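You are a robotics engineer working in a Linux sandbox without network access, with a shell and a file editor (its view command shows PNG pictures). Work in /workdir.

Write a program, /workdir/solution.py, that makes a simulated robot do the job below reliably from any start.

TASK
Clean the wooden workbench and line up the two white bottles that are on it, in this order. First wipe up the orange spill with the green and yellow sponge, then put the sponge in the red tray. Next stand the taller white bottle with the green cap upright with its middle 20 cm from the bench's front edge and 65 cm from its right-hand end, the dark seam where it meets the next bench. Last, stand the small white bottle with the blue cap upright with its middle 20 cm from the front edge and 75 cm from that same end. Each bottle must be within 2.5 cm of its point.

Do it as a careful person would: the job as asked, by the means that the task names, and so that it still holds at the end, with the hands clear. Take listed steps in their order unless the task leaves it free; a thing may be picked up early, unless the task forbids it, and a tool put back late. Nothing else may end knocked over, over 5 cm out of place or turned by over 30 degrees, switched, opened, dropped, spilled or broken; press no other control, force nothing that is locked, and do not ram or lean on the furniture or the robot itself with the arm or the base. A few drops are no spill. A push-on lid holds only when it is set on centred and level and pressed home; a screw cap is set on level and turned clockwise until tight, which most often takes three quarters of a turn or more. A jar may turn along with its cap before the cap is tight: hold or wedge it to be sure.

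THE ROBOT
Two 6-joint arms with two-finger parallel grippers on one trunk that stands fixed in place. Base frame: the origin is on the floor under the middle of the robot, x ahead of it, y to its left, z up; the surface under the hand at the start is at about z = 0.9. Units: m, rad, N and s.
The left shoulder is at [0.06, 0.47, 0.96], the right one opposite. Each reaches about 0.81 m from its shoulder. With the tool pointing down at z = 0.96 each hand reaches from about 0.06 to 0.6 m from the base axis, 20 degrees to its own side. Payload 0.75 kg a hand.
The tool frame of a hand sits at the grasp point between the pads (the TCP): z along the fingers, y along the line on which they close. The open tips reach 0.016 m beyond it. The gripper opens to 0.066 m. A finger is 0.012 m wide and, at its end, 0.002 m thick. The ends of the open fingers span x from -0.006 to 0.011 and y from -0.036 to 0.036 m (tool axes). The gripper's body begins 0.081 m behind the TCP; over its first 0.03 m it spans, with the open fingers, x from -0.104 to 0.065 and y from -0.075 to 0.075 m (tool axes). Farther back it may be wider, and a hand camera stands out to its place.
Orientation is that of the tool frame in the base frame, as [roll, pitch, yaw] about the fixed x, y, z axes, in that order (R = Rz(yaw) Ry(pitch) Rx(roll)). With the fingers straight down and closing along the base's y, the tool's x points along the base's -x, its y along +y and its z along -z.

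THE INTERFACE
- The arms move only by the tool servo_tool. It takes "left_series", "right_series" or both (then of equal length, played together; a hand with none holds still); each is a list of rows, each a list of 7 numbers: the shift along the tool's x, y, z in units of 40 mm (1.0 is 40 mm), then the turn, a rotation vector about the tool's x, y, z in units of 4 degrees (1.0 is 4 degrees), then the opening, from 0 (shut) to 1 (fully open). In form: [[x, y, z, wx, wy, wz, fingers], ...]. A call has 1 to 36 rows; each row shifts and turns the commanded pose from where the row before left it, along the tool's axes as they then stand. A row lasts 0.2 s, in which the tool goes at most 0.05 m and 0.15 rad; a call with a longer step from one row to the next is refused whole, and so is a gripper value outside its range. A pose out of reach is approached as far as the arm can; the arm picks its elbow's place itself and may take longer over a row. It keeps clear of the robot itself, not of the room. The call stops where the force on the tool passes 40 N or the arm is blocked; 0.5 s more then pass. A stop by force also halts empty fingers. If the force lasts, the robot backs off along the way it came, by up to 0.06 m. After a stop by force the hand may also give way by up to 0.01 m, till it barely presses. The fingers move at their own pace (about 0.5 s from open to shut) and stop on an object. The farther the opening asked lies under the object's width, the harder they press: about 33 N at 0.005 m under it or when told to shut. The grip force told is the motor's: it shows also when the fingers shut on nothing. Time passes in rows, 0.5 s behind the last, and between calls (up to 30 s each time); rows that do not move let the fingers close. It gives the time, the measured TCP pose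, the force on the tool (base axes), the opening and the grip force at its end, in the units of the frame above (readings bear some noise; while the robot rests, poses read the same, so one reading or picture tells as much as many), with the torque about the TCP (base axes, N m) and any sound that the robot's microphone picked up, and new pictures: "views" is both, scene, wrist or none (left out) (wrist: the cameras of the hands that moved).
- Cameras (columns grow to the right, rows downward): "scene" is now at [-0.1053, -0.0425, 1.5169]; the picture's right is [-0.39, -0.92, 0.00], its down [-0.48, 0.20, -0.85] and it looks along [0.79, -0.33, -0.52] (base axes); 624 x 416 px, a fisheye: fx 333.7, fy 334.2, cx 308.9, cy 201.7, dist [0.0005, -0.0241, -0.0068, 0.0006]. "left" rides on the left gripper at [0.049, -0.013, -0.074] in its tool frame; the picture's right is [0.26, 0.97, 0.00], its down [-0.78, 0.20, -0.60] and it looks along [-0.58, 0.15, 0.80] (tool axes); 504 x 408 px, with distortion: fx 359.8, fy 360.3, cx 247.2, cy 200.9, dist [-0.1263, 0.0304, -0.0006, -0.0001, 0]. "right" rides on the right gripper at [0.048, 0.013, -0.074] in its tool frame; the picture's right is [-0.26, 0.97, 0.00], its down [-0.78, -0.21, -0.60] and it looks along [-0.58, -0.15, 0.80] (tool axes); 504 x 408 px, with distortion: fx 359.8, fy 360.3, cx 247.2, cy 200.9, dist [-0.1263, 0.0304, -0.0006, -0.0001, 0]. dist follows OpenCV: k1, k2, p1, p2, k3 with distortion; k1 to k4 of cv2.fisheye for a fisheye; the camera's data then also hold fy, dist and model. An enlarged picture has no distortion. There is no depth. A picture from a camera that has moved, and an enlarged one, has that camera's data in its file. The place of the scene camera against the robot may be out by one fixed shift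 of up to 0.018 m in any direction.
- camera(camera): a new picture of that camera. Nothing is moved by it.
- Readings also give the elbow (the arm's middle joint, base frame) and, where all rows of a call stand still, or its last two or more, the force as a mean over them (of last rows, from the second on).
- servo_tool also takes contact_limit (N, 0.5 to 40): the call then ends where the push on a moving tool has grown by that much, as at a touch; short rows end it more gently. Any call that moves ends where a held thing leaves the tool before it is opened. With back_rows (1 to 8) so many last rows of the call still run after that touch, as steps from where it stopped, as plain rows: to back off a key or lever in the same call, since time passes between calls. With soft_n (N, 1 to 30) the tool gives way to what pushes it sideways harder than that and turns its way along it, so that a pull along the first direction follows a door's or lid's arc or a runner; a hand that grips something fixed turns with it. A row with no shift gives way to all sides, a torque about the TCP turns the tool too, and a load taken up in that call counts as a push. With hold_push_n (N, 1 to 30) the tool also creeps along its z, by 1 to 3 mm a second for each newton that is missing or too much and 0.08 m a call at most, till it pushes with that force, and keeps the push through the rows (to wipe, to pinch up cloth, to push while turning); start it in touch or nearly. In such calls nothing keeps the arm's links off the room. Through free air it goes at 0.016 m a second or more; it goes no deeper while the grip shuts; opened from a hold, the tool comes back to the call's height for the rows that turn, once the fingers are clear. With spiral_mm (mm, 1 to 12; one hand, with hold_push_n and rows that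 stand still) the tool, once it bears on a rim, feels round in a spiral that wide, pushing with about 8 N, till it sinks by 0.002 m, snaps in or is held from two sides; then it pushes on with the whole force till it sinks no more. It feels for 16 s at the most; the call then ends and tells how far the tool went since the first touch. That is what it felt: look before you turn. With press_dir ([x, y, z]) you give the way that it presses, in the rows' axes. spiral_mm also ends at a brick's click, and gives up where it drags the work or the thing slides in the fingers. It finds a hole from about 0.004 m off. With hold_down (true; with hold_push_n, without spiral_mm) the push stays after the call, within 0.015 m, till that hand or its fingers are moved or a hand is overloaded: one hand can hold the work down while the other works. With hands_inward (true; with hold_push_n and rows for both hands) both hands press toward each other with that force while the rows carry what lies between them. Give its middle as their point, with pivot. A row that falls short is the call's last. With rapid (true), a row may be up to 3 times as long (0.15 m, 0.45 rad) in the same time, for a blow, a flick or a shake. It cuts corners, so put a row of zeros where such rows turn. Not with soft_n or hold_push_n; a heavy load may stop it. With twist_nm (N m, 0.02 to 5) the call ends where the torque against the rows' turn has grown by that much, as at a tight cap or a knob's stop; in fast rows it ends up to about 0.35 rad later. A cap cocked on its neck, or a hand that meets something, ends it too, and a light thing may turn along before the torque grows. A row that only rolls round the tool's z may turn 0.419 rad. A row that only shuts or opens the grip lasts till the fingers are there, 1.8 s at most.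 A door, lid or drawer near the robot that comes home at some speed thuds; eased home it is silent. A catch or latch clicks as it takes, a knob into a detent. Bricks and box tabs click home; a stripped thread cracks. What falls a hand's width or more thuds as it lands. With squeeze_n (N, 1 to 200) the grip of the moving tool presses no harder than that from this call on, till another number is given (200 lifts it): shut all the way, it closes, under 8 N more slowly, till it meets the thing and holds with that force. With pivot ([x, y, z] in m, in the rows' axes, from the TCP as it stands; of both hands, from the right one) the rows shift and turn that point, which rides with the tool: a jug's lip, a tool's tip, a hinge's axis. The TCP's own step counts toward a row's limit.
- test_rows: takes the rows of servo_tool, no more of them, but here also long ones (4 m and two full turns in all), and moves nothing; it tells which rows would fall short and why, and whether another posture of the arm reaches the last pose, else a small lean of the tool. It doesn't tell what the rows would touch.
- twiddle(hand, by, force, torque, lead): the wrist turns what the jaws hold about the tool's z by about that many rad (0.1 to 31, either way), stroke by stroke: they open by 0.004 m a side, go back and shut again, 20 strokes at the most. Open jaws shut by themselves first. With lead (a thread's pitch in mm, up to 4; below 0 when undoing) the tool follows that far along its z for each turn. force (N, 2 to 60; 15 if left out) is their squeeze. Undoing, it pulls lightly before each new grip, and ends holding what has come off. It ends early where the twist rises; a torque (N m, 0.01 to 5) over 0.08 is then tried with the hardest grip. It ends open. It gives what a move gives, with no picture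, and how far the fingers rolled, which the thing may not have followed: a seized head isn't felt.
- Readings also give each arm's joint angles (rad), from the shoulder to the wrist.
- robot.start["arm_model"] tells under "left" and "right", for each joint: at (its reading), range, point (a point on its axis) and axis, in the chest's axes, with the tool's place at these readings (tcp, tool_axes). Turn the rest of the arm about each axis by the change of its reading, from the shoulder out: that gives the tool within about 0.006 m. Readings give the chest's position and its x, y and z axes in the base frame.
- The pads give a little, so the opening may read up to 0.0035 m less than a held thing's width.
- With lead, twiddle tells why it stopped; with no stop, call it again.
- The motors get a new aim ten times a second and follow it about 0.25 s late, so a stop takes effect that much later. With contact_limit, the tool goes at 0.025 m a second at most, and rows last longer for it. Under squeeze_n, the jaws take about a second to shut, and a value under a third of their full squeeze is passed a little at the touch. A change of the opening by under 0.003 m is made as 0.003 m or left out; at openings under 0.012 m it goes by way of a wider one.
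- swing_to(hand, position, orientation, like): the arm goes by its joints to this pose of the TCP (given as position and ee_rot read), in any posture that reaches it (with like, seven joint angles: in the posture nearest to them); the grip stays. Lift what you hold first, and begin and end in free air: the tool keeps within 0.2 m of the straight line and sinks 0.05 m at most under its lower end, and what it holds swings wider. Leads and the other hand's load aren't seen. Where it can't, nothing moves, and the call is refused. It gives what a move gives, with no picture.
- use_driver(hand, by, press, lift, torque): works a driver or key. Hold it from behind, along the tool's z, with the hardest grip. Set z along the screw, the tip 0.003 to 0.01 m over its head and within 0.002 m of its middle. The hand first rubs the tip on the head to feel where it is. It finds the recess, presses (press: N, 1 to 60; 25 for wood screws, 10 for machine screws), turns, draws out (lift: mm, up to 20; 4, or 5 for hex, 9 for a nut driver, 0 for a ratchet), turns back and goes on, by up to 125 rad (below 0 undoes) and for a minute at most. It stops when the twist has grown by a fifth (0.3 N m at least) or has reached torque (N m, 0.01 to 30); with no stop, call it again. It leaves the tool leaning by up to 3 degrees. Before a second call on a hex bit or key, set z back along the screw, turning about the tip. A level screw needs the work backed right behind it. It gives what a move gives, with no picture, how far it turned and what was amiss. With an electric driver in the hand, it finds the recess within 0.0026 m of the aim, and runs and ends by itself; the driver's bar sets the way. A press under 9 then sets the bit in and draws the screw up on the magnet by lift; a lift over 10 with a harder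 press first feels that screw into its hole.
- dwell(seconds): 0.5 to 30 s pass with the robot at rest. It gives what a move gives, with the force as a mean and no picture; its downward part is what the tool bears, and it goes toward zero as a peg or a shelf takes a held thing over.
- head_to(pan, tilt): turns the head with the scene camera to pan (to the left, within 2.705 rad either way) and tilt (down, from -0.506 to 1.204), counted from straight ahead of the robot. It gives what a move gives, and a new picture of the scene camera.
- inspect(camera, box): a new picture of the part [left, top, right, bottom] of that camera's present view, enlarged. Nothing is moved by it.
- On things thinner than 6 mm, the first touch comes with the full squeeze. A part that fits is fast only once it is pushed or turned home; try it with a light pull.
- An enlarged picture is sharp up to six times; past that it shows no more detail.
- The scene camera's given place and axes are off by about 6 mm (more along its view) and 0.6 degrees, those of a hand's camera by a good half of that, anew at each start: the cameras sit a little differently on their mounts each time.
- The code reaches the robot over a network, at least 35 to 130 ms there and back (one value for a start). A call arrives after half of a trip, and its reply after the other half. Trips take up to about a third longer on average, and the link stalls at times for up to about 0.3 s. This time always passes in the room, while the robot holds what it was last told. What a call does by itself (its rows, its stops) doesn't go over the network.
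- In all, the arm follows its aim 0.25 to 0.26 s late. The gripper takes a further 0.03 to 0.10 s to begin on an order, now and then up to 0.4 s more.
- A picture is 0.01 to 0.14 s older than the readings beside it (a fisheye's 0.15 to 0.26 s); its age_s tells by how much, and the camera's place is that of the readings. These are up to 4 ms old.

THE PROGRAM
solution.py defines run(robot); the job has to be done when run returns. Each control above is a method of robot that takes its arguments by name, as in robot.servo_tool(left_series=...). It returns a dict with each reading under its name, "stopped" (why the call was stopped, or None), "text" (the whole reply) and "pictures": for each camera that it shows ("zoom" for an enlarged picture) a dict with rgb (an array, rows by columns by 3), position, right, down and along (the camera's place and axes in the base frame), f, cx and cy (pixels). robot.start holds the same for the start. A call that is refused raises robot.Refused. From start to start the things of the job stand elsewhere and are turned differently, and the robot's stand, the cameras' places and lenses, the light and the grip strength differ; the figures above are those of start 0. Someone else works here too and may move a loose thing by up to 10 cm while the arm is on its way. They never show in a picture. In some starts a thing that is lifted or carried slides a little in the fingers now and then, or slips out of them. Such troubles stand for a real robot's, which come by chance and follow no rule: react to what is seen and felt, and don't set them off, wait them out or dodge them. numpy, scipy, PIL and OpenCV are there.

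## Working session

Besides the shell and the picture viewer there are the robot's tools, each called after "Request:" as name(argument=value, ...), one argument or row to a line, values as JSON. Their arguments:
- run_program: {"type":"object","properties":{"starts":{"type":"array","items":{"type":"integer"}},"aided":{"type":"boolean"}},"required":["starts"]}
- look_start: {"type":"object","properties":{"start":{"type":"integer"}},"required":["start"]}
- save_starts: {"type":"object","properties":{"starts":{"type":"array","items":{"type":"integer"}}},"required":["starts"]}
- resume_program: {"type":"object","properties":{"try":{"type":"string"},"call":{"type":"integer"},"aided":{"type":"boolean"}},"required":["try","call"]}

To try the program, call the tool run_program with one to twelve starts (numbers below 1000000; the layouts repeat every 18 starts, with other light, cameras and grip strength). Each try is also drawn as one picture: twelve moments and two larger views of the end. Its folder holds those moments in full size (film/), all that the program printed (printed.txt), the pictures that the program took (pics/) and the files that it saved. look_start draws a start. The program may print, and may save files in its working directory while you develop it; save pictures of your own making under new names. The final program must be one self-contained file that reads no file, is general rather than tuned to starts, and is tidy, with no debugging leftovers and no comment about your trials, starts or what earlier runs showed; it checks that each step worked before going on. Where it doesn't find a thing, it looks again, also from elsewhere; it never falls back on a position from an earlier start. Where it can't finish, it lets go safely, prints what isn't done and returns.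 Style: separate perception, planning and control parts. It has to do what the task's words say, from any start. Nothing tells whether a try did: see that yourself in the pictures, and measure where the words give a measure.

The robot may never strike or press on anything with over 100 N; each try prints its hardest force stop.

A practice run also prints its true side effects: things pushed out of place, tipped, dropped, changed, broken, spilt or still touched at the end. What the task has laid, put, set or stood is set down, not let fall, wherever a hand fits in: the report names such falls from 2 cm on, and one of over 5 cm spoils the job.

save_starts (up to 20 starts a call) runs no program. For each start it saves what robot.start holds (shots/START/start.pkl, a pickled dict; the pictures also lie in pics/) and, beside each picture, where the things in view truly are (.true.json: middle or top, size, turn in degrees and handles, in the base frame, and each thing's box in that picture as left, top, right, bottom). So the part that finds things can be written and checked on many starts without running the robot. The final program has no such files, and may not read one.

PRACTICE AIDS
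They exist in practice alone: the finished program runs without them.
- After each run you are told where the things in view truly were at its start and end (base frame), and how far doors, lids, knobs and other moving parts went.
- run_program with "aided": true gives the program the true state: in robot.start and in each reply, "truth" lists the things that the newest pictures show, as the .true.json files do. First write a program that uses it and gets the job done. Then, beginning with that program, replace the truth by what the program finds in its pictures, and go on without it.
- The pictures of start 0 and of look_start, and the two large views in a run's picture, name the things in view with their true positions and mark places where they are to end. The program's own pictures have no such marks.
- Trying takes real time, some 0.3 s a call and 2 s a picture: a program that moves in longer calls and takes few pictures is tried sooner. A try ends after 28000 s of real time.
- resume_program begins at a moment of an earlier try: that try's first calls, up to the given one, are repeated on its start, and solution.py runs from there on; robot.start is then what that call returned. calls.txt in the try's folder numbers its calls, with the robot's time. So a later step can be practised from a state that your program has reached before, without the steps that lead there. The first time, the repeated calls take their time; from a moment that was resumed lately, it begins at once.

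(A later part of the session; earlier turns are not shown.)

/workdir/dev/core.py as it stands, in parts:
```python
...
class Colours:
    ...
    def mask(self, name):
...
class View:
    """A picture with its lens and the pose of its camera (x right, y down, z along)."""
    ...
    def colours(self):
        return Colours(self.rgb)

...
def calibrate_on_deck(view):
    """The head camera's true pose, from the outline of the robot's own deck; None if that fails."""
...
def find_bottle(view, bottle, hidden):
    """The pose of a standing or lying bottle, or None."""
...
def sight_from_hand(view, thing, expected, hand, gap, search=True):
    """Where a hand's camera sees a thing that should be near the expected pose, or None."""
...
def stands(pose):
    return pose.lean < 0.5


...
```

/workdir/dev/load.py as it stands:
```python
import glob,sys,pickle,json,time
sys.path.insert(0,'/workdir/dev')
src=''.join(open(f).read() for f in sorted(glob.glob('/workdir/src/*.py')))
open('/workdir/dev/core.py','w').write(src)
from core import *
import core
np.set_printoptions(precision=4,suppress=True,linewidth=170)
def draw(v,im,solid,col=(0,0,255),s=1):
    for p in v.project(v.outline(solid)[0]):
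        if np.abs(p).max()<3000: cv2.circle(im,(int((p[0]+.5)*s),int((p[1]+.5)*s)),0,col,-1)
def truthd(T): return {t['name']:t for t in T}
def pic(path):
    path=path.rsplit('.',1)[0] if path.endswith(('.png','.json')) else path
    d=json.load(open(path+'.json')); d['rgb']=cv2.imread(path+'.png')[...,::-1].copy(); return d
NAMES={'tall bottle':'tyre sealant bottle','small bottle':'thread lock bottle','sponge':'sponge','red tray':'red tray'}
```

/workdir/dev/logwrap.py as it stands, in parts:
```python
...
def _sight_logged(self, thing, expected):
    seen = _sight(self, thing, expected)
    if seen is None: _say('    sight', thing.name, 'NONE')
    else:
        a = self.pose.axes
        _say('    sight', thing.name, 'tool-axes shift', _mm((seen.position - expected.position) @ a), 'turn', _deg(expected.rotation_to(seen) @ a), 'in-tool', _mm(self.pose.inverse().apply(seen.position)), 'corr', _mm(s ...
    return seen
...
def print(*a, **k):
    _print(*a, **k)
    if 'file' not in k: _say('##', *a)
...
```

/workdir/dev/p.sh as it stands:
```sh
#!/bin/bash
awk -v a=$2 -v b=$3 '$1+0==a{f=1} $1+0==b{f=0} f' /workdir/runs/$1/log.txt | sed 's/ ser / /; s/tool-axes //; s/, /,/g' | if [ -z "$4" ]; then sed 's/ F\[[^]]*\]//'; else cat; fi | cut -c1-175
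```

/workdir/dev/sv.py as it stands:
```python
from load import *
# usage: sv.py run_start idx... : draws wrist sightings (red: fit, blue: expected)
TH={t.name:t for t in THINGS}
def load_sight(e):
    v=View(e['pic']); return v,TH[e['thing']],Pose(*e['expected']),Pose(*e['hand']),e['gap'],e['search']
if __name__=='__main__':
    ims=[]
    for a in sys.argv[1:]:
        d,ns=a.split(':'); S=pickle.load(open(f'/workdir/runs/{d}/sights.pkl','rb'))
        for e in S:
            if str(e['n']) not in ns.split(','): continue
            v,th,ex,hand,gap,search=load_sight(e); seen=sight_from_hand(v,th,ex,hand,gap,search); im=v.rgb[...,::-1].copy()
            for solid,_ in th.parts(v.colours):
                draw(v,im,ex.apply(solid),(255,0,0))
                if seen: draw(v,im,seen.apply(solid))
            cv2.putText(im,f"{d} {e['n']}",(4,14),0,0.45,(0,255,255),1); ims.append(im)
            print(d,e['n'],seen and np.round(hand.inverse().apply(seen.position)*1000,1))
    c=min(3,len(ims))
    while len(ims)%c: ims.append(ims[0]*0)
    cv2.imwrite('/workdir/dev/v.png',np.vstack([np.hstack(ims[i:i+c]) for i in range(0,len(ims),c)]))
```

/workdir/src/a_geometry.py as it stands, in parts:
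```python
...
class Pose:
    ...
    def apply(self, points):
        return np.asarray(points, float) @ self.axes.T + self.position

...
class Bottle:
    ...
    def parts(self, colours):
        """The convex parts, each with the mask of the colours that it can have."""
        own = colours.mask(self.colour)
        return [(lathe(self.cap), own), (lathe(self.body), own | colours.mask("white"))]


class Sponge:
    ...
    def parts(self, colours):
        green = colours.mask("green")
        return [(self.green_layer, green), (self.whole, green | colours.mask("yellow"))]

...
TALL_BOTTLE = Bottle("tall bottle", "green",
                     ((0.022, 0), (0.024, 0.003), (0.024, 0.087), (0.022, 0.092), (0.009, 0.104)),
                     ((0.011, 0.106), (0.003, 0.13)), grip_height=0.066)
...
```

Request:
run_program(
  starts=[55,56,57,58,59,60],
  aided=true,
)

```text
start 55: the program ran to its end; ended at 276 s after 227 calls; force stops 1, the hardest at 40 N; side effects: sealant tipped; picture: runs/033_start55/film.png
truly, at the start (base frame, m): sponge middle [0.261, 0.021, 0.916]; red tray middle [0.45, -0.18, 0.922], turned 90.0 degrees; tyre sealant bottle middle [0.428, 0.266, 0.965], turned -68.0 degrees; tyre bench top top [0.368, 0.12, 0.9], turned -90.0 degrees; thread lock bottle middle [0.323, 0.281, 0.945], turned -138.0 degrees; tube patch middle [0.3, -0.22, 0.901], turned 90.0 degrees; tube patch middle [0.32, -0.26, 0.901], turned 90.0 degrees; tube patch middle [0.3, -0.3, 0.901], turned 90.0 degrees; air hose middle [0.637, 0.143, 0.912]; rubber mallet middle [0.545, 0.42, 0.929], turned 90.0 degrees
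truly, at the end (base frame, m): sponge middle [0.463, -0.199, 0.92]; red tray middle [0.45, -0.181, 0.922], turned 90.0 degrees; tyre sealant bottle middle [0.442, 0.004, 0.923], turned 84.0 degrees; tyre bench top top [0.368, 0.12, 0.9], turned -90.0 degrees; thread lock bottle middle [0.323, 0.281, 0.945], turned -138.0 degrees; half-filled inner tube middle [0.4, -0.48, 0.915], turned 130.0 degrees; tube patch middle [0.3, -0.3, 0.901], turned 90.0 degrees; half-filled inner tube middle [0.36, -0.75, 0.915], turned 130.0 degrees; rubber mallet middle [0.545, 0.42, 0.929], turned 90.0 degrees; tube patch middle [0.32, -0.26, 0.901], turned 90.0 degrees; scooter wheel middle [0.37, 0.72, 0.925], turned -70.0 degrees; patch press power switch middle [0.58, -0.555, 0.924], turned to -0.0 degrees (shut 0.0, open 50.0); tube patch middle [0.3, -0.22, 0.901], turned 90.0 degrees; patch press start button middle [0.593, -0.5, 0.93], slid to -0.0 (shut 0.0, open 0.003)
truly, parts that move: patch press power switch turns from 0 (shut) to 50 (open) degrees: -0 at the start, -0 to -0 on the way, -0 at the end; patch press start button slides from 0 (shut) to 3 (open) mm: -0 at the start, -0 to -0 on the way, -0 at the end; tyre inflator vent button slides from 0 (shut) to 3 (open) mm: -0 at the start, -0 to -0 on the way, -0 at the end; tyre inflator fill button slides from 0 (shut) to 3 (open) mm: -0 at the start, -0 to -0 on the way, -0 at the end; tyre inflator pressure dial turns from 0 (shut) to 120 (open) degrees: -0 at the start, -0 to -0 on the way, -0 at the end; bead breaker lever turns from 0 (shut) to 70 (open) degrees: -0 at the start, -0 to -0 on the way, -0 at the end; compressor power switch turns from 0 (shut) to 50 (open) degrees: -0 at the start, -0 to -0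 on the way, -0 at the end
TROUBLE tall bottle falls toward -101
Setback: injected.
Setback: no hand can bring the tall bottle to its place.
Setback: no hand can bring the tall bottle to its place.
Setback: no hand can bring the tall bottle to its place.
Setback: no hand can bring the tall bottle to its place.
Setback: no hand can bring the tall bottle to its place.
Setback: no hand can bring the tall bottle to its place.
Setback: no hand can bring the tall bottle to its place.
Setback: no hand can bring the tall bottle to its place.
Setback: no hand can bring the tall bottle to its place.
Setback: no hand can bring the tall bottle to its place.
Setback: no hand can bring the tall bottle to its place.
Setback: no hand can bring the tall bottle to its place.
Setback: no hand can bring the tall bottle to its place.
Not done: standing the tall bottle on its point; standing the small bottle on its point.

start 56: the program ran to its end; ended at 359 s after 320 calls; force stops 1, the hardest at 44 N; side effects: none; picture: runs/033_start56/film.png
truly, at the start (base frame, m): sponge middle [0.449, -0.091, 0.916]; red tray middle [0.455, -0.283, 0.922], turned 74.0 degrees; tyre sealant bottle middle [0.457, 0.163, 0.965], turned 166.0 degrees; tyre bench top top [0.368, 0.07, 0.9], turned -90.0 degrees; thread lock bottle middle [0.356, 0.157, 0.945], turned 57.0 degrees; tube patch middle [0.3, -0.27, 0.901], turned 90.0 degrees; tube patch middle [0.32, -0.31, 0.901], turned 90.0 degrees; tube patch middle [0.3, -0.35, 0.901], turned 90.0 degrees; half-filled inner tube middle [0.4, -0.53, 0.915], turned 130.0 degrees; air hose middle [0.637, 0.093, 0.912]; air chuck middle [0.71, -0.035, 0.957], turned -90.0 degrees
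truly, at the end (base frame, m): sponge middle [0.453, -0.298, 0.92]; red tray middle [0.455, -0.283, 0.922], turned 74.0 degrees; tyre sealant bottle middle [0.421, -0.032, 0.965], turned 5.0 degrees; tyre bench top top [0.368, 0.07, 0.9], turned -90.0 degrees; thread lock bottle middle [0.419, 0.068, 0.945], turned 10.0 degrees; half-filled inner tube middle [0.4, -0.53, 0.915], turned 130.0 degrees; tube patch middle [0.3, -0.35, 0.901], turned 90.0 degrees; scooter wheel middle [0.37, 0.67, 0.925], turned -70.0 degrees; tube patch middle [0.32, -0.31, 0.901], turned 90.0 degrees; rubber mallet middle [0.545, 0.37, 0.929], turned 90.0 degrees; tube patch middle [0.3, -0.27, 0.901], turned 90.0 degrees; half-filled inner tube middle [0.36, -0.8, 0.915], turned 130.0 degrees; patch press start button middle [0.593, -0.55, 0.93], slid to -0.0 (shut 0.0, open 0.003); patch press power switch middle [0.58, -0.605, 0.924], turned to -0.0 degrees (shut 0.0, open 50.0)
truly, parts that move: patch press power switch turns from 0 (shut) to 50 (open) degrees: -0 at the start, -0 to -0 on the way, -0 at the end; patch press start button slides from 0 (shut) to 3 (open) mm: -0 at the start, -0 to -0 on the way, -0 at the end; bead breaker lever turns from 0 (shut) to 70 (open) degrees: -0 at the start, -0 to -0 on the way, -0 at the end; tyre inflator vent button slides from 0 (shut) to 3 (open) mm: -0 at the start, -0 to -0 on the way, -0 at the end; tyre inflator fill button slides from 0 (shut) to 3 (open) mm: -0 at the start, -0 to -0 on the way, -0 at the end; tyre inflator pressure dial turns from 0 (shut) to 120 (open) degrees: -0 at the start, -0 to -0 on the way, -0 at the end; compressor power switch turns from 0 (shut) to 50 (open) degrees: -0 at the start, -0 to -0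 on the way, -0 at the end; compressor drain valve turns from 0 (shut) to 90 (open) degrees: -0 at the start, -0 to -0 on the way, -0 at the end
TROUBLE tall bottle falls toward 82
Setback: injected.
Setback: the hand's camera does not see the tall bottle where it was.
Setback: the hand's camera does not see the tall bottle where it was.
Setback: the hand's camera does not see the tall bottle where it was.
TROUBLE small bottle falls toward 11
Setback: injected.
Setback: the hand's camera does not see the small bottle where it was.
The job is done.

start 57: the program ran to its end; ended at 264 s after 226 calls; force stops 0; side effects: none; picture: runs/033_start57/film.png
truly, at the start (base frame, m): sponge middle [0.272, -0.16, 0.916]; red tray middle [0.446, -0.335, 0.922], turned -94.0 degrees; tyre sealant bottle middle [0.433, 0.192, 0.965], turned 91.0 degrees; tyre bench top top [0.368, 0.02, 0.9], turned -90.0 degrees; thread lock bottle middle [0.365, 0.185, 0.945], turned 148.0 degrees; tube patch middle [0.3, -0.32, 0.901], turned 90.0 degrees; tube patch middle [0.32, -0.36, 0.901], turned 90.0 degrees; tube patch middle [0.3, -0.4, 0.901], turned 90.0 degrees; air hose middle [0.637, 0.043, 0.912]; rubber mallet middle [0.545, 0.32, 0.929], turned 90.0 degrees
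truly, at the end (base frame, m): sponge middle [0.449, -0.352, 0.92]; red tray middle [0.446, -0.335, 0.922], turned -94.0 degrees; tyre sealant bottle middle [0.409, -0.079, 0.965], turned -57.0 degrees; tyre bench top top [0.368, 0.02, 0.9], turned -90.0 degrees; thread lock bottle middle [0.427, 0.018, 0.945], turned -135.0 degrees; half-filled inner tube middle [0.4, -0.58, 0.915], turned 130.0 degrees; tube patch middle [0.3, -0.4, 0.901], turned 90.0 degrees; scooter wheel middle [0.37, 0.62, 0.925], turned -70.0 degrees; tube patch middle [0.32, -0.36, 0.901], turned 90.0 degrees; tube patch middle [0.3, -0.32, 0.901], turned 90.0 degrees; rubber mallet middle [0.545, 0.32, 0.929], turned 90.0 degrees; patch press start button middle [0.593, -0.6, 0.93], slid to -0.0 (shut 0.0, open 0.003); patch press power switch middle [0.58, -0.655, 0.924], turned to -0.0 degrees (shut 0.0, open 50.0); half-filled inner tube middle [0.36, -0.85, 0.915], turned 130.0 degrees
truly, parts that move: patch press start button slides from 0 (shut) to 3 (open) mm: -0 at the start, -0 to -0 on the way, -0 at the end; patch press power switch turns from 0 (shut) to 50 (open) degrees: -0 at the start, -0 to -0 on the way, -0 at the end; tyre inflator vent button slides from 0 (shut) to 3 (open) mm: -0 at the start, -0 to -0 on the way, -0 at the end; tyre inflator fill button slides from 0 (shut) to 3 (open) mm: -0 at the start, -0 to -0 on the way, -0 at the end; tyre inflator pressure dial turns from 0 (shut) to 120 (open) degrees: -0 at the start, -0 to -0 on the way, -0 at the end; bead breaker lever turns from 0 (shut) to 70 (open) degrees: -0 at the start, -0 to -0 on the way, -0 at the end; compressor power switch turns from 0 (shut) to 50 (open) degrees: -0 at the start, -0 to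 -0 on the way, -0 at the end; compressor drain valve turns from 0 (shut) to 90 (open) degrees: -0 at the start, -0 to -0 on the way, -0 at the end
TROUBLE tall bottle falls toward 71
Setback: injected.
TROUBLE small bottle falls toward -107
Setback: injected.
The job is done.

start 58: the program ran to its end; ended at 397 s after 331 calls; force stops 1, the hardest at 40 N; side effects: none; picture: runs/033_start58/film.png
truly, at the start (base frame, m): sponge middle [0.324, -0.212, 0.916]; red tray middle [0.468, -0.333, 0.922], turned 180.0 degrees; tyre sealant bottle middle [0.426, 0.131, 0.965], turned -106.0 degrees; tyre bench top top [0.368, 0.02, 0.9], turned -90.0 degrees; thread lock bottle middle [0.365, 0.122, 0.945], turned -98.0 degrees; tube patch middle [0.3, -0.32, 0.901], turned 90.0 degrees; tube patch middle [0.32, -0.36, 0.901], turned 90.0 degrees; tube patch middle [0.3, -0.4, 0.901], turned 90.0 degrees; air hose middle [0.637, 0.043, 0.912]; air chuck middle [0.71, -0.085, 0.957], turned -90.0 degrees; half-filled inner tube middle [0.4, -0.58, 0.915], turned 130.0 degrees
truly, at the end (base frame, m): sponge middle [0.484, -0.334, 0.92]; red tray middle [0.468, -0.333, 0.922], turned 180.0 degrees; tyre sealant bottle middle [0.424, -0.084, 0.965], turned 132.0 degrees; tyre bench top top [0.368, 0.02, 0.9], turned -90.0 degrees; thread lock bottle middle [0.415, 0.019, 0.945], turned -165.0 degrees; half-filled inner tube middle [0.4, -0.58, 0.915], turned 130.0 degrees; tube patch middle [0.3, -0.4, 0.901], turned 90.0 degrees; scooter wheel middle [0.37, 0.62, 0.925], turned -70.0 degrees; tube patch middle [0.32, -0.36, 0.901], turned 90.0 degrees; tube patch middle [0.3, -0.32, 0.901], turned 90.0 degrees; rubber mallet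 middle [0.545, 0.32, 0.929], turned 90.0 degrees; patch press start button middle [0.593, -0.6, 0.93], slid to -0.0 (shut 0.0, open 0.003); patch press power switch middle [0.58, -0.655, 0.924], turned to -0.0 degrees (shut 0.0, open 50.0); half-filled inner tube middle [0.36, -0.85, 0.915], turned 130.0 degrees
truly, parts that move: patch press start button slides from 0 (shut) to 3 (open) mm: -0 at the start, -0 to -0 on the way, -0 at the end; patch press power switch turns from 0 (shut) to 50 (open) degrees: -0 at the start, -0 to -0 on the way, -0 at the end; tyre inflator vent button slides from 0 (shut) to 3 (open) mm: -0 at the start, -0 to -0 on the way, -0 at the end; tyre inflator fill button slides from 0 (shut) to 3 (open) mm: -0 at the start, -0 to -0 on the way, -0 at the end; tyre inflator pressure dial turns from 0 (shut) to 120 (open) degrees: -0 at the start, -0 to -0 on the way, -0 at the end; bead breaker lever turns from 0 (shut) to 70 (open) degrees: -0 at the start, -0 to -0 on the way, -0 at the end; compressor power switch turns from 0 (shut) to 50 (open) degrees: -0 at the start, -0 to -0 on the way, -0 at the end; compressor drain valve turns from 0 (shut) to 90 (open) degrees: -0 at the start, -0 to -0 on the way, -0 at the end
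TROUBLE tall bottle falls toward 54
Setback: injected.
Setback: the hand's camera does not see the tall bottle where it was.
Setback: the hand's camera does not see the tall bottle where it was.
Setback: the hand's camera does not see the tall bottle where it was.
TROUBLE small bottle falls toward -70
Setback: injected.
Setback: the hand's camera does not see the small bottle where it was.
The job is done.

start 59: the program ran to its end; ended at 179 s after 174 calls; force stops 0; side effects: sealant tipped; picture: runs/033_start59/film.png
truly, at the start (base frame, m): sponge middle [0.408, -0.208, 0.916]; red tray middle [0.475, -0.354, 0.922], turned -7.0 degrees; tyre sealant bottle middle [0.515, 0.1, 0.965], turned 126.0 degrees; tyre bench top top [0.418, 0.02, 0.9], turned -90.0 degrees; thread lock bottle middle [0.299, 0.128, 0.945], turned 60.0 degrees; tube patch middle [0.35, -0.32, 0.901], turned 90.0 degrees; tube patch middle [0.37, -0.36, 0.901], turned 90.0 degrees; tube patch middle [0.35, -0.4, 0.901], turned 90.0 degrees; air hose middle [0.687, 0.043, 0.912]
truly, at the end (base frame, m): sponge middle [0.494, -0.353, 0.92]; red tray middle [0.476, -0.36, 0.922], turned -5.0 degrees; tyre sealant bottle middle [0.491, -0.247, 0.924], turned -70.0 degrees; tyre bench top top [0.418, 0.02, 0.9], turned -90.0 degrees; thread lock bottle middle [0.299, 0.128, 0.945], turned 60.0 degrees; tube patch middle [0.35, -0.4, 0.901], turned 90.0 degrees; half-filled inner tube middle [0.45, -0.58, 0.915], turned 130.0 degrees; tube patch middle [0.37, -0.36, 0.901], turned 90.0 degrees; scooter wheel middle [0.42, 0.62, 0.925], turned -70.0 degrees; tube patch middle [0.35, -0.32, 0.901], turned 90.0 degrees; rubber mallet middle [0.595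, 0.32, 0.929], turned 90.0 degrees; half-filled inner tube middle [0.41, -0.85, 0.915], turned 130.0 degrees; patch press start button middle [0.643, -0.6, 0.93], slid to -0.0 (shut 0.0, open 0.003)
truly, parts that move: patch press start button slides from 0 (shut) to 3 (open) mm: -0 at the start, -0 to -0 on the way, -0 at the end; patch press power switch turns from 0 (shut) to 50 (open) degrees: -0 at the start, -0 to -0 on the way, -0 at the end; tyre inflator vent button slides from 0 (shut) to 3 (open) mm: -0 at the start, -0 to -0 on the way, -0 at the end; tyre inflator fill button slides from 0 (shut) to 3 (open) mm: -0 at the start, -0 to -0 on the way, -0 at the end; tyre inflator pressure dial turns from 0 (shut) to 120 (open) degrees: -0 at the start, -0 to -0 on the way, -0 at the end; bead breaker lever turns from 0 (shut) to 70 (open) degrees: -0 at the start, -0 to -0 on the way, -0 at the end; compressor power switch turns from 0 (shut) to 50 (open) degrees: -0 at the start, -0 to -0 on the way, -0 at the end
TROUBLE tall bottle falls toward -143
Setback: injected.
Setback: no hand can bring the tall bottle to its place.
Setback: no hand can bring the tall bottle to its place.
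Setback: no hand can bring the tall bottle to its place.
Setback: no hand can bring the tall bottle to its place.
Setback: no hand can bring the tall bottle to its place.
Setback: no hand can bring the tall bottle to its place.
Setback: no hand can bring the tall bottle to its place.
Setback: no hand can bring the tall bottle to its place.
Setback: no hand can bring the tall bottle to its place.
Setback: no hand can bring the tall bottle to its place.
Setback: no hand can bring the tall bottle to its place.
Setback: no hand can bring the tall bottle to its place.
Setback: no hand can bring the tall bottle to its place.
Setback: no hand can bring the tall bottle to its place.
Not done: standing the tall bottle on its point; standing the small bottle on its point.

start 60: the program ran to its end; ended at 319 s after 282 calls; force stops 1, the hardest at 40 N; side effects: none; picture: runs/033_start60/film.png
truly, at the start (base frame, m): sponge middle [0.351, -0.063, 0.916]; red tray middle [0.481, -0.232, 0.922], turned -9.0 degrees; tyre sealant bottle middle [0.502, 0.095, 0.965], turned -90.0 degrees; tyre bench top top [0.418, 0.02, 0.9], turned -90.0 degrees; thread lock bottle middle [0.317, 0.088, 0.945], turned 66.0 degrees; tube patch middle [0.35, -0.32, 0.901], turned 90.0 degrees; tube patch middle [0.37, -0.36, 0.901], turned 90.0 degrees; tube patch middle [0.35, -0.4, 0.901], turned 90.0 degrees
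truly, at the end (base frame, m): sponge middle [0.466, -0.241, 0.92]; red tray middle [0.48, -0.237, 0.922], turned -6.0 degrees; tyre sealant bottle middle [0.474, -0.078, 0.965], turned -7.0 degrees; tyre bench top top [0.418, 0.02, 0.9], turned -90.0 degrees; thread lock bottle middle [0.473, 0.017, 0.945], turned 74.0 degrees; tube patch middle [0.35, -0.4, 0.901], turned 90.0 degrees; half-filled inner tube middle [0.45, -0.58, 0.915], turned 130.0 degrees; tube patch middle [0.37, -0.36, 0.901], turned 90.0 degrees; scooter wheel middle [0.42, 0.62, 0.925], turned -70.0 degrees; tube patch middle [0.35, -0.32, 0.901], turned 90.0 degrees; rubber mallet middle [0.595, 0.32, 0.929], turned 90.0 degrees; half-filled inner tube middle [0.41, -0.85, 0.915], turned 130.0 degrees; patch press start button middle [0.643, -0.6, 0.93], slid to -0.0 (shut 0.0, open 0.003); patch press power switch middle [0.631, -0.655, 0.924], turned to -0.0 degrees (shut 0.0, open 50.0)
truly, parts that move: patch press start button slides from 0 (shut) to 3 (open) mm: -0 at the start, -0 to -0 on the way, -0 at the end; patch press power switch turns from 0 (shut) to 50 (open) degrees: -0 at the start, -0 to -0 on the way, -0 at the end; tyre inflator vent button slides from 0 (shut) to 3 (open) mm: -0 at the start, -0 to -0 on the way, -0 at the end; tyre inflator fill button slides from 0 (shut) to 3 (open) mm: -0 at the start, -0 to -0 on the way, -0 at the end; tyre inflator pressure dial turns from 0 (shut) to 120 (open) degrees: -0 at the start, -0 to -0 on the way, -0 at the end; bead breaker lever turns from 0 (shut) to 70 (open) degrees: -0 at the start, -0 to -0 on the way, -0 at the end; compressor power switch turns from 0 (shut) to 50 (open) degrees: -0 at the start, -0 to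 -0 on the way, -0 at the end
TROUBLE tall bottle falls toward -145
Setback: injected.
Setback: the hand's camera does not see the tall bottle where it was.
Setback: the hand's camera does not see the tall bottle where it was.
Setback: the hand's camera does not see the tall bottle where it was.
TROUBLE small bottle falls toward 173
Setback: injected.
The job is done.
```

```bash
cd /workdir; for s in 55 56 57 58 59 60; do echo == $s; grep -n -A400 'TROUBLE tall' runs/033_start$s/log.txt | grep -E 'survey \{|##|sight (tall|small)|held|STOP|SOUND' | sed 's/, /,/g; s/tool-axes //; s/corner.*//; s/,.red t.*//; s/ corr.*//' | cut -d- -f2- | uniq | cut -c1-140 | head -32; done
```

```text
== 55
101
## Setback: injected.
    survey {'small': ([0.325,0.282],0),'tall ': ([0.426,0.081],90)
    sight tall bottle shift [8.2,-2.5,20.3] turn [-1.0,5.3,-1.5] in-tool [-46.6,-3.3,138.4]
    sight tall bottle shift [-2.3,2.4,-0.1] turn [-0.2,-1.0,-0.4] in-tool [-53.8,3.1,92.9]
133 ser move<bring r4 t175 p[0.437,0.007,0.94] F[-3.0,-3.2,-1.0] g0.044/32.7 STOP stopped in row 4 (right hand): the force on the tool passe
143 ins zoom<sight_bottle_held_by | tall  [0.44,0.004,0.968] 33
    held tall bottle NONE
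    survey {'small': ([0.325,0.282],0),'tall ': ([0.71,-0.638],89)
## Setback: no hand can bring the tall bottle to its place.
    survey {'small': ([0.325,0.282],0),'tall ': ([0.71,-0.638],89)
## Setback: no hand can bring the tall bottle to its place.
    survey {'small': ([0.325,0.282],0),'tall ': ([0.71,-0.638],89)
## Setback: no hand can bring the tall bottle to its place.
    survey {'small': ([0.325,0.282],0),'tall ': ([0.709,-0.638],89)
## Setback: no hand can bring the tall bottle to its place.
    survey {'small': ([0.325,0.282],0),'tall ': ([0.71,-0.638],89)
## Setback: no hand can bring the tall bottle to its place.
    survey {'small': ([0.325,0.282],0),'tall ': ([0.709,-0.638],89)
## Setback: no hand can bring the tall bottle to its place.
    survey {'small': ([0.325,0.282],0),'tall ': ([0.71,-0.638],89)
## Setback: no hand can bring the tall bottle to its place.
    survey {'small': ([0.325,0.282],0),'tall ': ([0.709,-0.638],89)
## Setback: no hand can bring the tall bottle to its place.
    survey {'small': ([0.325,0.282],0),'tall ': ([0.71,-0.638],89)
## Setback: no hand can bring the tall bottle to its place.
    survey {'small': ([0.325,0.282],0),'tall ': ([0.71,-0.638],89)
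## Setback: no hand can bring the tall bottle to its place.
    survey {'small': ([0.325,0.282],0),'tall ': ([0.71,-0.638],89)
## Setback: no hand can bring the tall bottle to its place.
    survey {'small': ([0.325,0.282],0),'tall ': ([0.71,-0.638],89)
## Setback: no hand can bring the tall bottle to its place.
== 56
91:## TROUBLE tall bottle falls toward 82
## Setback: injected.
    survey {'small': ([0.36,0.155],0),'tall ': ([0.486,0.093],90)
    sight tall bottle NONE
## Setback: the hand's camera does not see the tall bottle where it was.
    survey {'small': ([0.36,0.155],0),'tall ': ([0.486,0.093],90)
    sight tall bottle NONE
## Setback: the hand's camera does not see the tall bottle where it was.
    survey {'small': ([0.36,0.155],0),'tall ': ([0.486,0.093],90)
    sight tall bottle NONE
## Setback: the hand's camera does not see the tall bottle where it was.
    survey {'small': ([0.36,0.155],0),'tall ': ([0.486,0.093],90)
    sight tall bottle shift [-10.2,5.1,6.6] turn [1.5,-2.4,-2.0] in-tool [40.1,6.9,125.7]
    sight tall bottle shift [-1.5,0.3,3.1] turn [-0.1,-2.5,1.0] in-tool [51.4,1.0,91.6]
157 ins zoom<sight_bottle_held_by
    held tall bottle shift [0.6,11.6,19.5] lean [-3.4,1.6] err [-17.1,-1.0,19.0] true tilt 2
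    survey {'small': ([0.36,0.155],0),'tall ': ([0.438,-0.034],0)
    sight tall bottle shift [5.1,-5.9,-4.3] turn [0.7,2.0,-0.7] in-tool [54.6,-3.0,118.0]
    sight tall bottle shift [1.0,-0.1,0.3] turn [-0.7,-0.0,-0.3] in-tool [47.3,-1.4,96.9]
191 ins zoom<sight_bottle_held_by
    held tall bottle shift [0.2,1.4,2.0] lean [0.1,-0.6] err [2.8,-2.2,1.5] true tilt 0
    survey {'small': ([0.36,0.155],0),'tall ': ([0.425,-0.035],0)
    sight small bottle shift [-0.9,-1.2,1.6] turn [-0.1,0.7,0.1] in-tool [17.0,-0.2,111.3]
    sight small bottle shift [1.5,-2.0,-1.6] turn [0.3,-0.3,0.1] in-tool [21.0,-2.1,78.6]
## TROUBLE small bottle falls toward 11
## Setback: injected.
    survey {'tall ': ([0.425,-0.035],0)
    sight small bottle NONE
## Setback: the hand's camera does not see the small bottle where it was.
    survey {'small': ([0.5,0.242],90),'tall ': ([0.425,-0.035],0)
    sight small bottle shift [-4.6,-5.2,-3.6] turn [-1.5,-3.3,0.2] in-tool [-35.1,-3.5,102.1]
    sight small bottle shift [0.4,-0.5,-1.7] turn [-0.1,0.3,0.6] in-tool [-26.7,-1.4,81.3]
== 57
91:## TROUBLE tall bottle falls toward 71
## Setback: injected.
    survey {'small': ([0.37,0.183],0),'tall ': ([0.446,0.088],90)
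    sight tall bottle shift [-14.8,-0.8,-17.6] turn [-0.1,-7.8,-1.1] in-tool [-66.9,-1.6,102.3]
    sight tall bottle shift [-2.2,3.6,-3.5] turn [-0.4,0.2,-0.4] in-tool [-52.5,2.0,89.6]
120 ins zoom<sight_bottle_held_by
    held tall bottle shift [-2.0,-3.2,-9.5] lean [-3.2,-7.6] err [6.6,-4.2,-1.5] true tilt 8
    survey {'small': ([0.369,0.183],0),'tall ': ([0.412,-0.083],0)
    sight small bottle shift [-17.6,3.0,-1.5] turn [2.8,-6.4,-3.0] in-tool [11.8,4.7,104.8]
    sight small bottle shift [-3.5,2.4,-2.8] turn [0.2,-1.1,0.3] in-tool [23.0,2.0,74.1]
## TROUBLE small bottle falls toward -107
## Setback: injected.
    survey {'small': ([0.396,0.1],90),'tall ': ([0.412,-0.084],0)
    sight small bottle shift [-6.7,-5.3,10.7] turn [-0.0,-1.1,-0.0] in-tool [23.5,-5.8,109.6]
    sight small bottle shift [2.6,0.0,-5.2] turn [-0.4,3.7,0.4] in-tool [34.9,0.1,67.0]
182 ins zoom<sight_bottle_held_by
    held small bottle NONE
    survey {'small': ([0.428,0.004],0),'tall ': ([0.412,-0.083],0)
    sight small bottle shift [15.7,14.5,-3.7] turn [3.8,3.7,-3.5] in-tool [45.2,15.6,100.9]
    sight small bottle shift [-4.6,-3.1,-0.6] turn [-0.1,-0.9,-0.3] in-tool [21.8,-1.9,77.0]
213 ins zoom<sight_bottle_held_by
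    held small bottle shift [-0.0,-0.7,2.6] lean [-0.2,-3.0] err [-7.7,-3.8,11.1] true tilt 4
    survey {'small': ([0.432,0.014],0),'tall ': ([0.412,-0.083],0)
## The job is done.
== 58
93:## TROUBLE tall bottle falls toward 54
## Setback: injected.
    survey {'small': ([0.368,0.121],0),'tall ': ([0.448,0.012],90)
    sight tall bottle shift [2.8,3.5,1.6] turn [1.6,-1.1,1.4] in-tool [57.2,1.1,36.4]
    sight tall bottle shift [11.4,-1.2,-10.2] turn [0.8,-4.0,1.0] in-tool [59.7,-2.0,-6.5]
## Setback: the hand's camera does not see the tall bottle where it was.
    survey {'small': ([0.368,0.121],0),'tall ': ([0.448,0.012],90)
    sight tall bottle NONE
## Setback: the hand's camera does not see the tall bottle where it was.
    survey {'small': ([0.368,0.121],0),'tall ': ([0.448,0.012],90)
    sight tall bottle shift [1.2,2.8,5.3] turn [0.8,-2.9,1.1] in-tool [46.7,2.4,36.7]
    sight tall bottle shift [-1.8,1.1,7.4] turn [1.5,-0.6,2.0] in-tool [47.5,0.3,11.3]
155 ins zoom<sight_bottle_held_by
    held tall bottle shift [-0.1,-0.6,-3.7] lean [17.8,54.4] err [3.7,-1.3,-1.4] true tilt 90
    survey {'small': ([0.368,0.121],0),'tall ': ([0.452,0.044],90)
    sight tall bottle NONE
## Setback: the hand's camera does not see the tall bottle where it was.
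    survey {'small': ([0.368,0.121],0),'tall ': ([0.452,0.044],90)
    sight tall bottle shift [2.8,-3.0,4.2] turn [0.1,0.1,-0.4] in-tool [-50.2,-6.7,118.7]
    sight tall bottle shift [-0.2,1.6,-3.0] turn [0.1,-0.4,-0.1] in-tool [-55.3,2.6,84.8]
208 ins zoom<sight_bottle_held_by | tall  [0.419,-0.084,0.996] 3
    held tall bottle shift [-0.7,-4.4,8.4] lean [-2.6,0.2] err [-0.4,-1.6,3.5] true tilt 3
    survey {'small': ([0.368,0.121],0),'tall ': ([0.426,-0.086],0)
    sight small bottle shift [6.0,4.7,3.9] turn [-0.0,0.6,0.2] in-tool [28.6,6.6,113.2]
    sight small bottle shift [-2.2,0.1,-1.0] turn [0.2,-1.4,0.4] in-tool [22.2,1.7,83.1]
## TROUBLE small bottle falls toward -70
## Setback: injected.
    survey {'small': ([0.419,0.028],89),'tall ': ([0.427,-0.086],0)
    sight small bottle shift [7.5,-2.5,-1.4] turn [0.5,2.3,-0.2] in-tool [45.6,-1.3,52.7]
    sight small bottle shift [10.8,0.7,-6.7] turn [-1.0,-1.0,-0.2] in-tool [43.6,0.8,21.7]
## Setback: the hand's camera does not see the small bottle where it was.
    survey {'small': ([0.419,0.028],90),'tall ': ([0.427,-0.086],0)
== 59
143
## Setback: injected.
    survey {'small': ([0.302,0.127],0),'tall ': ([0.556,-0.228],90)
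## Setback: no hand can bring the tall bottle to its place.
    survey {'small': ([0.302,0.127],0),'tall ': ([0.556,-0.228],90)
## Setback: no hand can bring the tall bottle to its place.
    survey {'small': ([0.302,0.127],0),'tall ': ([0.556,-0.228],90)
## Setback: no hand can bring the tall bottle to its place.
    survey {'small': ([0.302,0.127],0),'tall ': ([0.556,-0.228],90)
## Setback: no hand can bring the tall bottle to its place.
    survey {'small': ([0.302,0.127],0),'tall ': ([0.556,-0.228],90)
## Setback: no hand can bring the tall bottle to its place.
    survey {'small': ([0.302,0.127],0),'tall ': ([0.556,-0.228],90)
## Setback: no hand can bring the tall bottle to its place.
    survey {'small': ([0.302,0.127],0),'tall ': ([0.556,-0.228],90)
## Setback: no hand can bring the tall bottle to its place.
    survey {'small': ([0.302,0.127],0),'tall ': ([0.556,-0.228],90)
## Setback: no hand can bring the tall bottle to its place.
    survey {'small': ([0.302,0.127],0),'tall ': ([0.556,-0.228],90)
## Setback: no hand can bring the tall bottle to its place.
    survey {'small': ([0.302,0.127],0),'tall ': ([0.556,-0.228],90)
## Setback: no hand can bring the tall bottle to its place.
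    survey {'small': ([0.302,0.127],0),'tall ': ([0.556,-0.228],90)
## Setback: no hand can bring the tall bottle to its place.
    survey {'small': ([0.302,0.127],0),'tall ': ([0.556,-0.228],90)
## Setback: no hand can bring the tall bottle to its place.
    survey {'small': ([0.302,0.127],0),'tall ': ([0.556,-0.228],90)
## Setback: no hand can bring the tall bottle to its place.
    survey {'small': ([0.302,0.127],0),'tall ': ([0.556,-0.228],90)
## Setback: no hand can bring the tall bottle to its place.
    survey {'small': ([0.302,0.127],0),'tall ': ([0.556,-0.228],90)
## Not done: standing the tall bottle on its point; standing the small bottle on its point.
== 60
145
## Setback: injected.
    survey {'small': ([0.319,0.087],0),'tall ': ([0.502,-0.1],90)
    sight tall bottle NONE
## Setback: the hand's camera does not see the tall bottle where it was.
    survey {'small': ([0.319,0.087],0),'tall ': ([0.502,-0.1],90)
    sight tall bottle NONE
## Setback: the hand's camera does not see the tall bottle where it was.
    survey {'small': ([0.319,0.087],0),'tall ': ([0.502,-0.1],90)
    sight tall bottle NONE
## Setback: the hand's camera does not see the tall bottle where it was.
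    survey {'small': ([0.319,0.087],0),'tall ': ([0.502,-0.1],90)
    sight tall bottle shift [-4.5,-1.3,8.6] turn [-0.3,-2.4,-1.5] in-tool [64.1,-1.5,85.8]
    sight tall bottle shift [-1.2,-1.4,2.1] turn [-0.7,-1.5,-0.9] in-tool [66.6,-3.6,55.5]
170 ins zoom<sight_bottle_held_by
    held tall bottle shift [0.0,0.2,-3.1] lean [-57.3,0.2] err [1.9,-2.1,-3.1] true tilt 89
    survey {'small': ([0.319,0.087],0),'tall ': ([0.408,-0.104],90)
    sight tall bottle shift [0.6,-4.1,6.9] turn [-0.3,0.9,-0.0] in-tool [-54.0,-6.3,123.3]
    sight tall bottle shift [0.3,0.7,-1.0] turn [0.6,-0.4,-0.5] in-tool [-51.9,0.0,90.0]
206 ins zoom<sight_bottle_held_by
    held tall bottle shift [0.3,5.0,-0.4] lean [3.2,-0.9] err [-1.2,0.6,2.3] true tilt 1
    survey {'small': ([0.319,0.087],0),'tall ': ([0.477,-0.079],0)
    sight small bottle shift [-4.6,-11.1,-1.2] turn [4.3,0.2,-2.6] in-tool [15.6,-8.4,108.1]
    sight small bottle shift [0.8,0.2,-2.2] turn [-0.0,-0.4,0.3] in-tool [23.3,1.0,79.1]
## TROUBLE small bottle falls toward 173
## Setback: injected.
    survey {'small': ([0.458,0.113],90),'tall ': ([0.477,-0.079],0)
    sight small bottle shift [10.0,-6.3,-1.2] turn [-1.8,1.4,-1.6] in-tool [-16.2,-4.6,105.8]
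    sight small bottle shift [0.9,4.0,1.4] turn [-0.3,-0.2,-0.4] in-tool [-26.6,5.3,78.5]
264 ins zoom<sight_bottle_held_by
    held small bottle shift [-0.2,-3.7,6.6] lean [-4.0,0.4] err [-0.4,-1.1,4.0] true tilt 4
    survey {'small': ([0.477,0.016],0),'tall ': ([0.477,-0.079],0)
```

```bash
cd /workdir; dev/p.sh 033_start55 124 152 | cut -c1-135; cd dev; python3 - <<'EOF'
from sv import *
ims=[]
for s in (56,58,60):
    for e in pickle.load(open(f'/workdir/runs/033_start{s}/sights.pkl','rb')):
        if e['thing'].startswith('held') or e['thing']=='sponge': continue
        v,th,ex,hand,gap,search=load_sight(e)
        if stands(ex): continue
        seen=sight_from_hand(v,th,ex,hand,gap,search)
        if seen: continue
        im=v.rgb[...,::-1].copy()
        for solid,_ in th.parts(v.colours): draw(v,im,ex.apply(solid),(255,0,0))
        cv2.putText(im,f"{s} {e['n']} {th.name}",(4,18),0,0.6,(0,255,255),1); ims.append(cv2.resize(im,None,fx=.6,fy=.6))
while len(ims)%4: ims.append(ims[0]*0)
cv2.imwrite('v.png',np.vstack([np.hstack(ims[i:i+4]) for i in range(0,len(ims),4)]))
EOF
```

```text
124 move<reach_for r1 t166 p[0.456,-0.023,0.977] g0.066/0.0
125 move<reach_for r1 t166 p[0.454,-0.028,0.989] g0.066/0.0
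126 ins zoom<notice_moves
127 cam view<sight
    sight tall bottle shift [8.2,-2.5,20.3] turn [-1.0,5.3,-1.5] in-tool [-46.6,-3.3,138.4] corr [0.0,0.0,0.0] [0.0,0.0,0.0]
128 move<reach_for r3 t168 p[0.453,0.001,0.959] g0.066/0.1
129 cam view<sight
    sight tall bottle shift [-2.3,2.4,-0.1] turn [-0.2,-1.0,-0.4] in-tool [-53.8,3.1,92.9] corr [4.2,6.3,-15.4] [1.0,-5.3,1.5]
130 reach_for<take r6 t170 p[0.443,0.029,0.914] g0.066/0.1
131 set_fingers<grip r2 t172 p[0.444,0.03,0.914] g0.044/32.3 | tall  [0.446,0.023,0.923] 90
132 rise<take r2 t173 p[0.443,0.031,0.928] g0.044/32.8 | tall  [0.445,0.023,0.938] 90
133 move<bring r4 t175 p[0.437,0.007,0.94] g0.044/32.7 STOP stopped in row 4 (right hand): the force on the tool passed its limit at 40
134 set_fingers<move r2 t176 p[0.437,0.007,0.94] g0.044/32.7
135 move<bring r1 t177 p[0.438,0.009,0.936] g0.044/33.0 | tall  [0.439,0.001,0.94] 75
136 move<bring r5 t178 p[0.432,-0.013,0.948] g0.045/1.4 | tall  [0.433,-0.023,0.947] 67
137 set_fingers<move r2 t179 p[0.432,-0.015,0.947] g0.044/33.1 | tall  [0.433,-0.025,0.946] 69
138 move<bring r5 t181 p[0.432,-0.013,0.963] g0.044/32.0 | tall  [0.435,-0.027,0.957] 55
139 move<bring r5 t182 p[0.43,0.005,0.973] g0.043/32.6 | tall  [0.436,-0.013,0.965] 41
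140 move<bring r4 t184 p[0.427,0.026,0.975] g0.043/31.4 | tall  [0.439,0.004,0.968] 32
141 move<bring r1 t185 p[0.427,0.026,0.975] g0.043/30.8 | tall  [0.439,0.005,0.968] 32
142 ins zoom<notice_moves | tall  [0.439,0.004,0.968] 33
143 ins zoom<sight_bottle_held_by | tall  [0.44,0.004,0.968] 33
    held tall bottle NONE
144 lower<set_down r2 t186 p[0.433,0.019,0.966] g0.043/30.3 | tall  [0.444,-0.003,0.961] 48
145 lower<set_down r3 t188 p[0.43,0.019,0.952] g0.043/30.2 | tall  [0.44,-0.003,0.95] 64
146 lower<set_down r3 t189 p[0.43,0.021,0.94] g0.043/29.8 | tall  [0.44,-0.001,0.94] 75
147 lower<set_down r3 t190 p[0.429,0.024,0.943] g0.043/30.0 | tall  [0.439,0.002,0.943] 74
148 set_fingers<let_go r2 t191 p[0.429,0.026,0.943] g0.066/0.1 | tall  [0.442,0.004,0.923] 90
149 park<clear_hands r6 t193 p[0.361,0.026,0.969] g0.066/0.1
150 park<clear_hands r5 t195 p[0.358,0.025,1.103] g0.066/0.1
151 park<clear_hands r16 t198 p[0.297,-0.342,1.138] g0.066/0.0
```

View /workdir/dev/v.png

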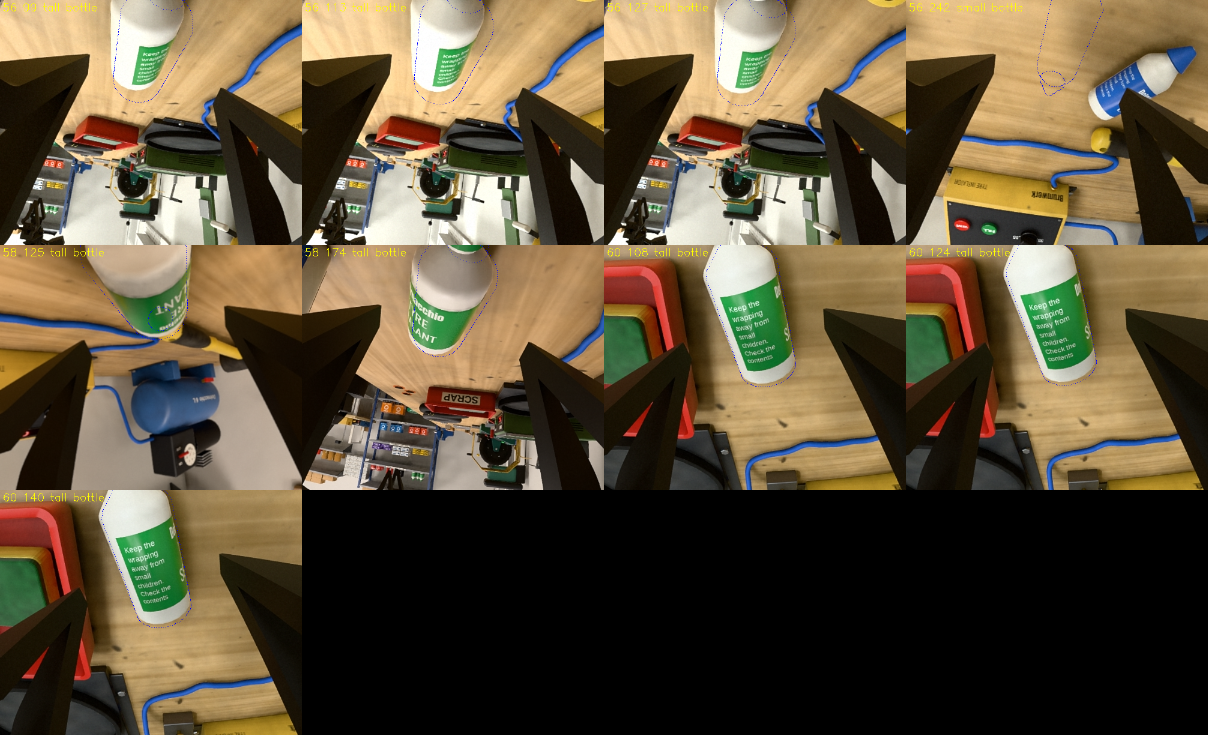

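```bash
cd /workdir; dev/p.sh 033_start55 152 160 | cut -c1-100; ls runs/033_start55/pics | tail -12; cat dev/t11.py
```

```text
152 park<clear_hands r10 t201 p[0.264,-0.525,1.147] g0.066/0.1
153 ins zoom<survey
154 ins zoom<survey
155 ins zoom<survey
156 ins zoom<survey
157 ins zoom<survey
    survey {'small': ([0.325,0.282],0),'tall ': ([0.71,-0.638],89),'red t': ([0.452,-0.183],0),'spon
## Setback: no hand can bring the tall bottle to its place.
158 ins zoom<survey
159 ins zoom<survey
255_zoom.json
255_zoom.png
256_zoom.json
256_zoom.png
257_zoom.json
257_zoom.png
258_zoom.json
258_zoom.png
259_zoom.json
259_zoom.png
260_zoom.json
260_zoom.png
from load import *
import re,ast
from multiprocessing import Pool
def one(d):
    L=open(d+'/log.txt').read().split('\n'); Z=sorted(glob.glob(d+'/pics/*_zoom.png'))
    w=View(pic(sorted(glob.glob(d+'/pics/*_scene.png'))[1])); cam=calibrate_on_deck(w)
    k=-1; group=[]; out=[]; first=True; ts=[]
    for l in L:
        if ' ins ' in l:
            k+=1
            if 'zoom<survey' in l: group.append(k)
            else: group=[]
        elif 'survey {' in l:
            want=ast.literal_eval(re.search(r'\{.*\}',l).group(0))
            v=View(pic(Z[group[1 if first else 0]]),cam); first=False; group=[]; places={}
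            t=time.time()
            for th in THINGS:
                p=find_thing(v,th,cover_of(v,th,places))
                if p: places[th]=p
                w_=want[th.name[:5]]
                if p is None: out.append(f'{th.name} none')
                elif np.linalg.norm(p.position[:2]-w_[0])>0.005 or abs(np.degrees(p.lean)-w_[1])>5: out.append(f'{th.name} {p.position} {np.degrees(p.lean):.0f} vs {w_}')
            ts.append(time.time()-t)
    return d.split('/')[-1],len(ts),round(max(ts),1),out
if __name__=='__main__':
    D=sorted(sum((glob.glob(f'/workdir/runs/{a}_*') for a in sys.argv[1:]),[]))
    with Pool(4) as p:
        for r in p.imap(one,D): print(*r[:3],r[3][:3])
```

```bash
cd /workdir/dev; cat > t23.py <<'EOF'
from load import *
d='/workdir/runs/033_start55'
w=View(pic(sorted(glob.glob(d+'/pics/*_scene.png'))[1])); cam=calibrate_on_deck(w)
v=View(pic(d+'/pics/256_zoom.png'),cam)
b=TALL_BOTTLE; hid=np.zeros(v.rgb.shape[:2],bool)
p=find_bottle(v,b,hid); print(p and p.position)
im=v.rgb[...,::-1].copy(); im2=im.copy(); im2[v.colours.mask('green')]=(0,255,0); im2[v.colours.mask('white')]=(255,0,255)
for s,_ in b.parts(v.colours): draw(v,im,p.apply(s))
cv2.imwrite('v.png',np.hstack([im,im2]))
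EOF
python3 t23.py
```

```text
[ 0.7013 -0.6354  0.924 ]
```

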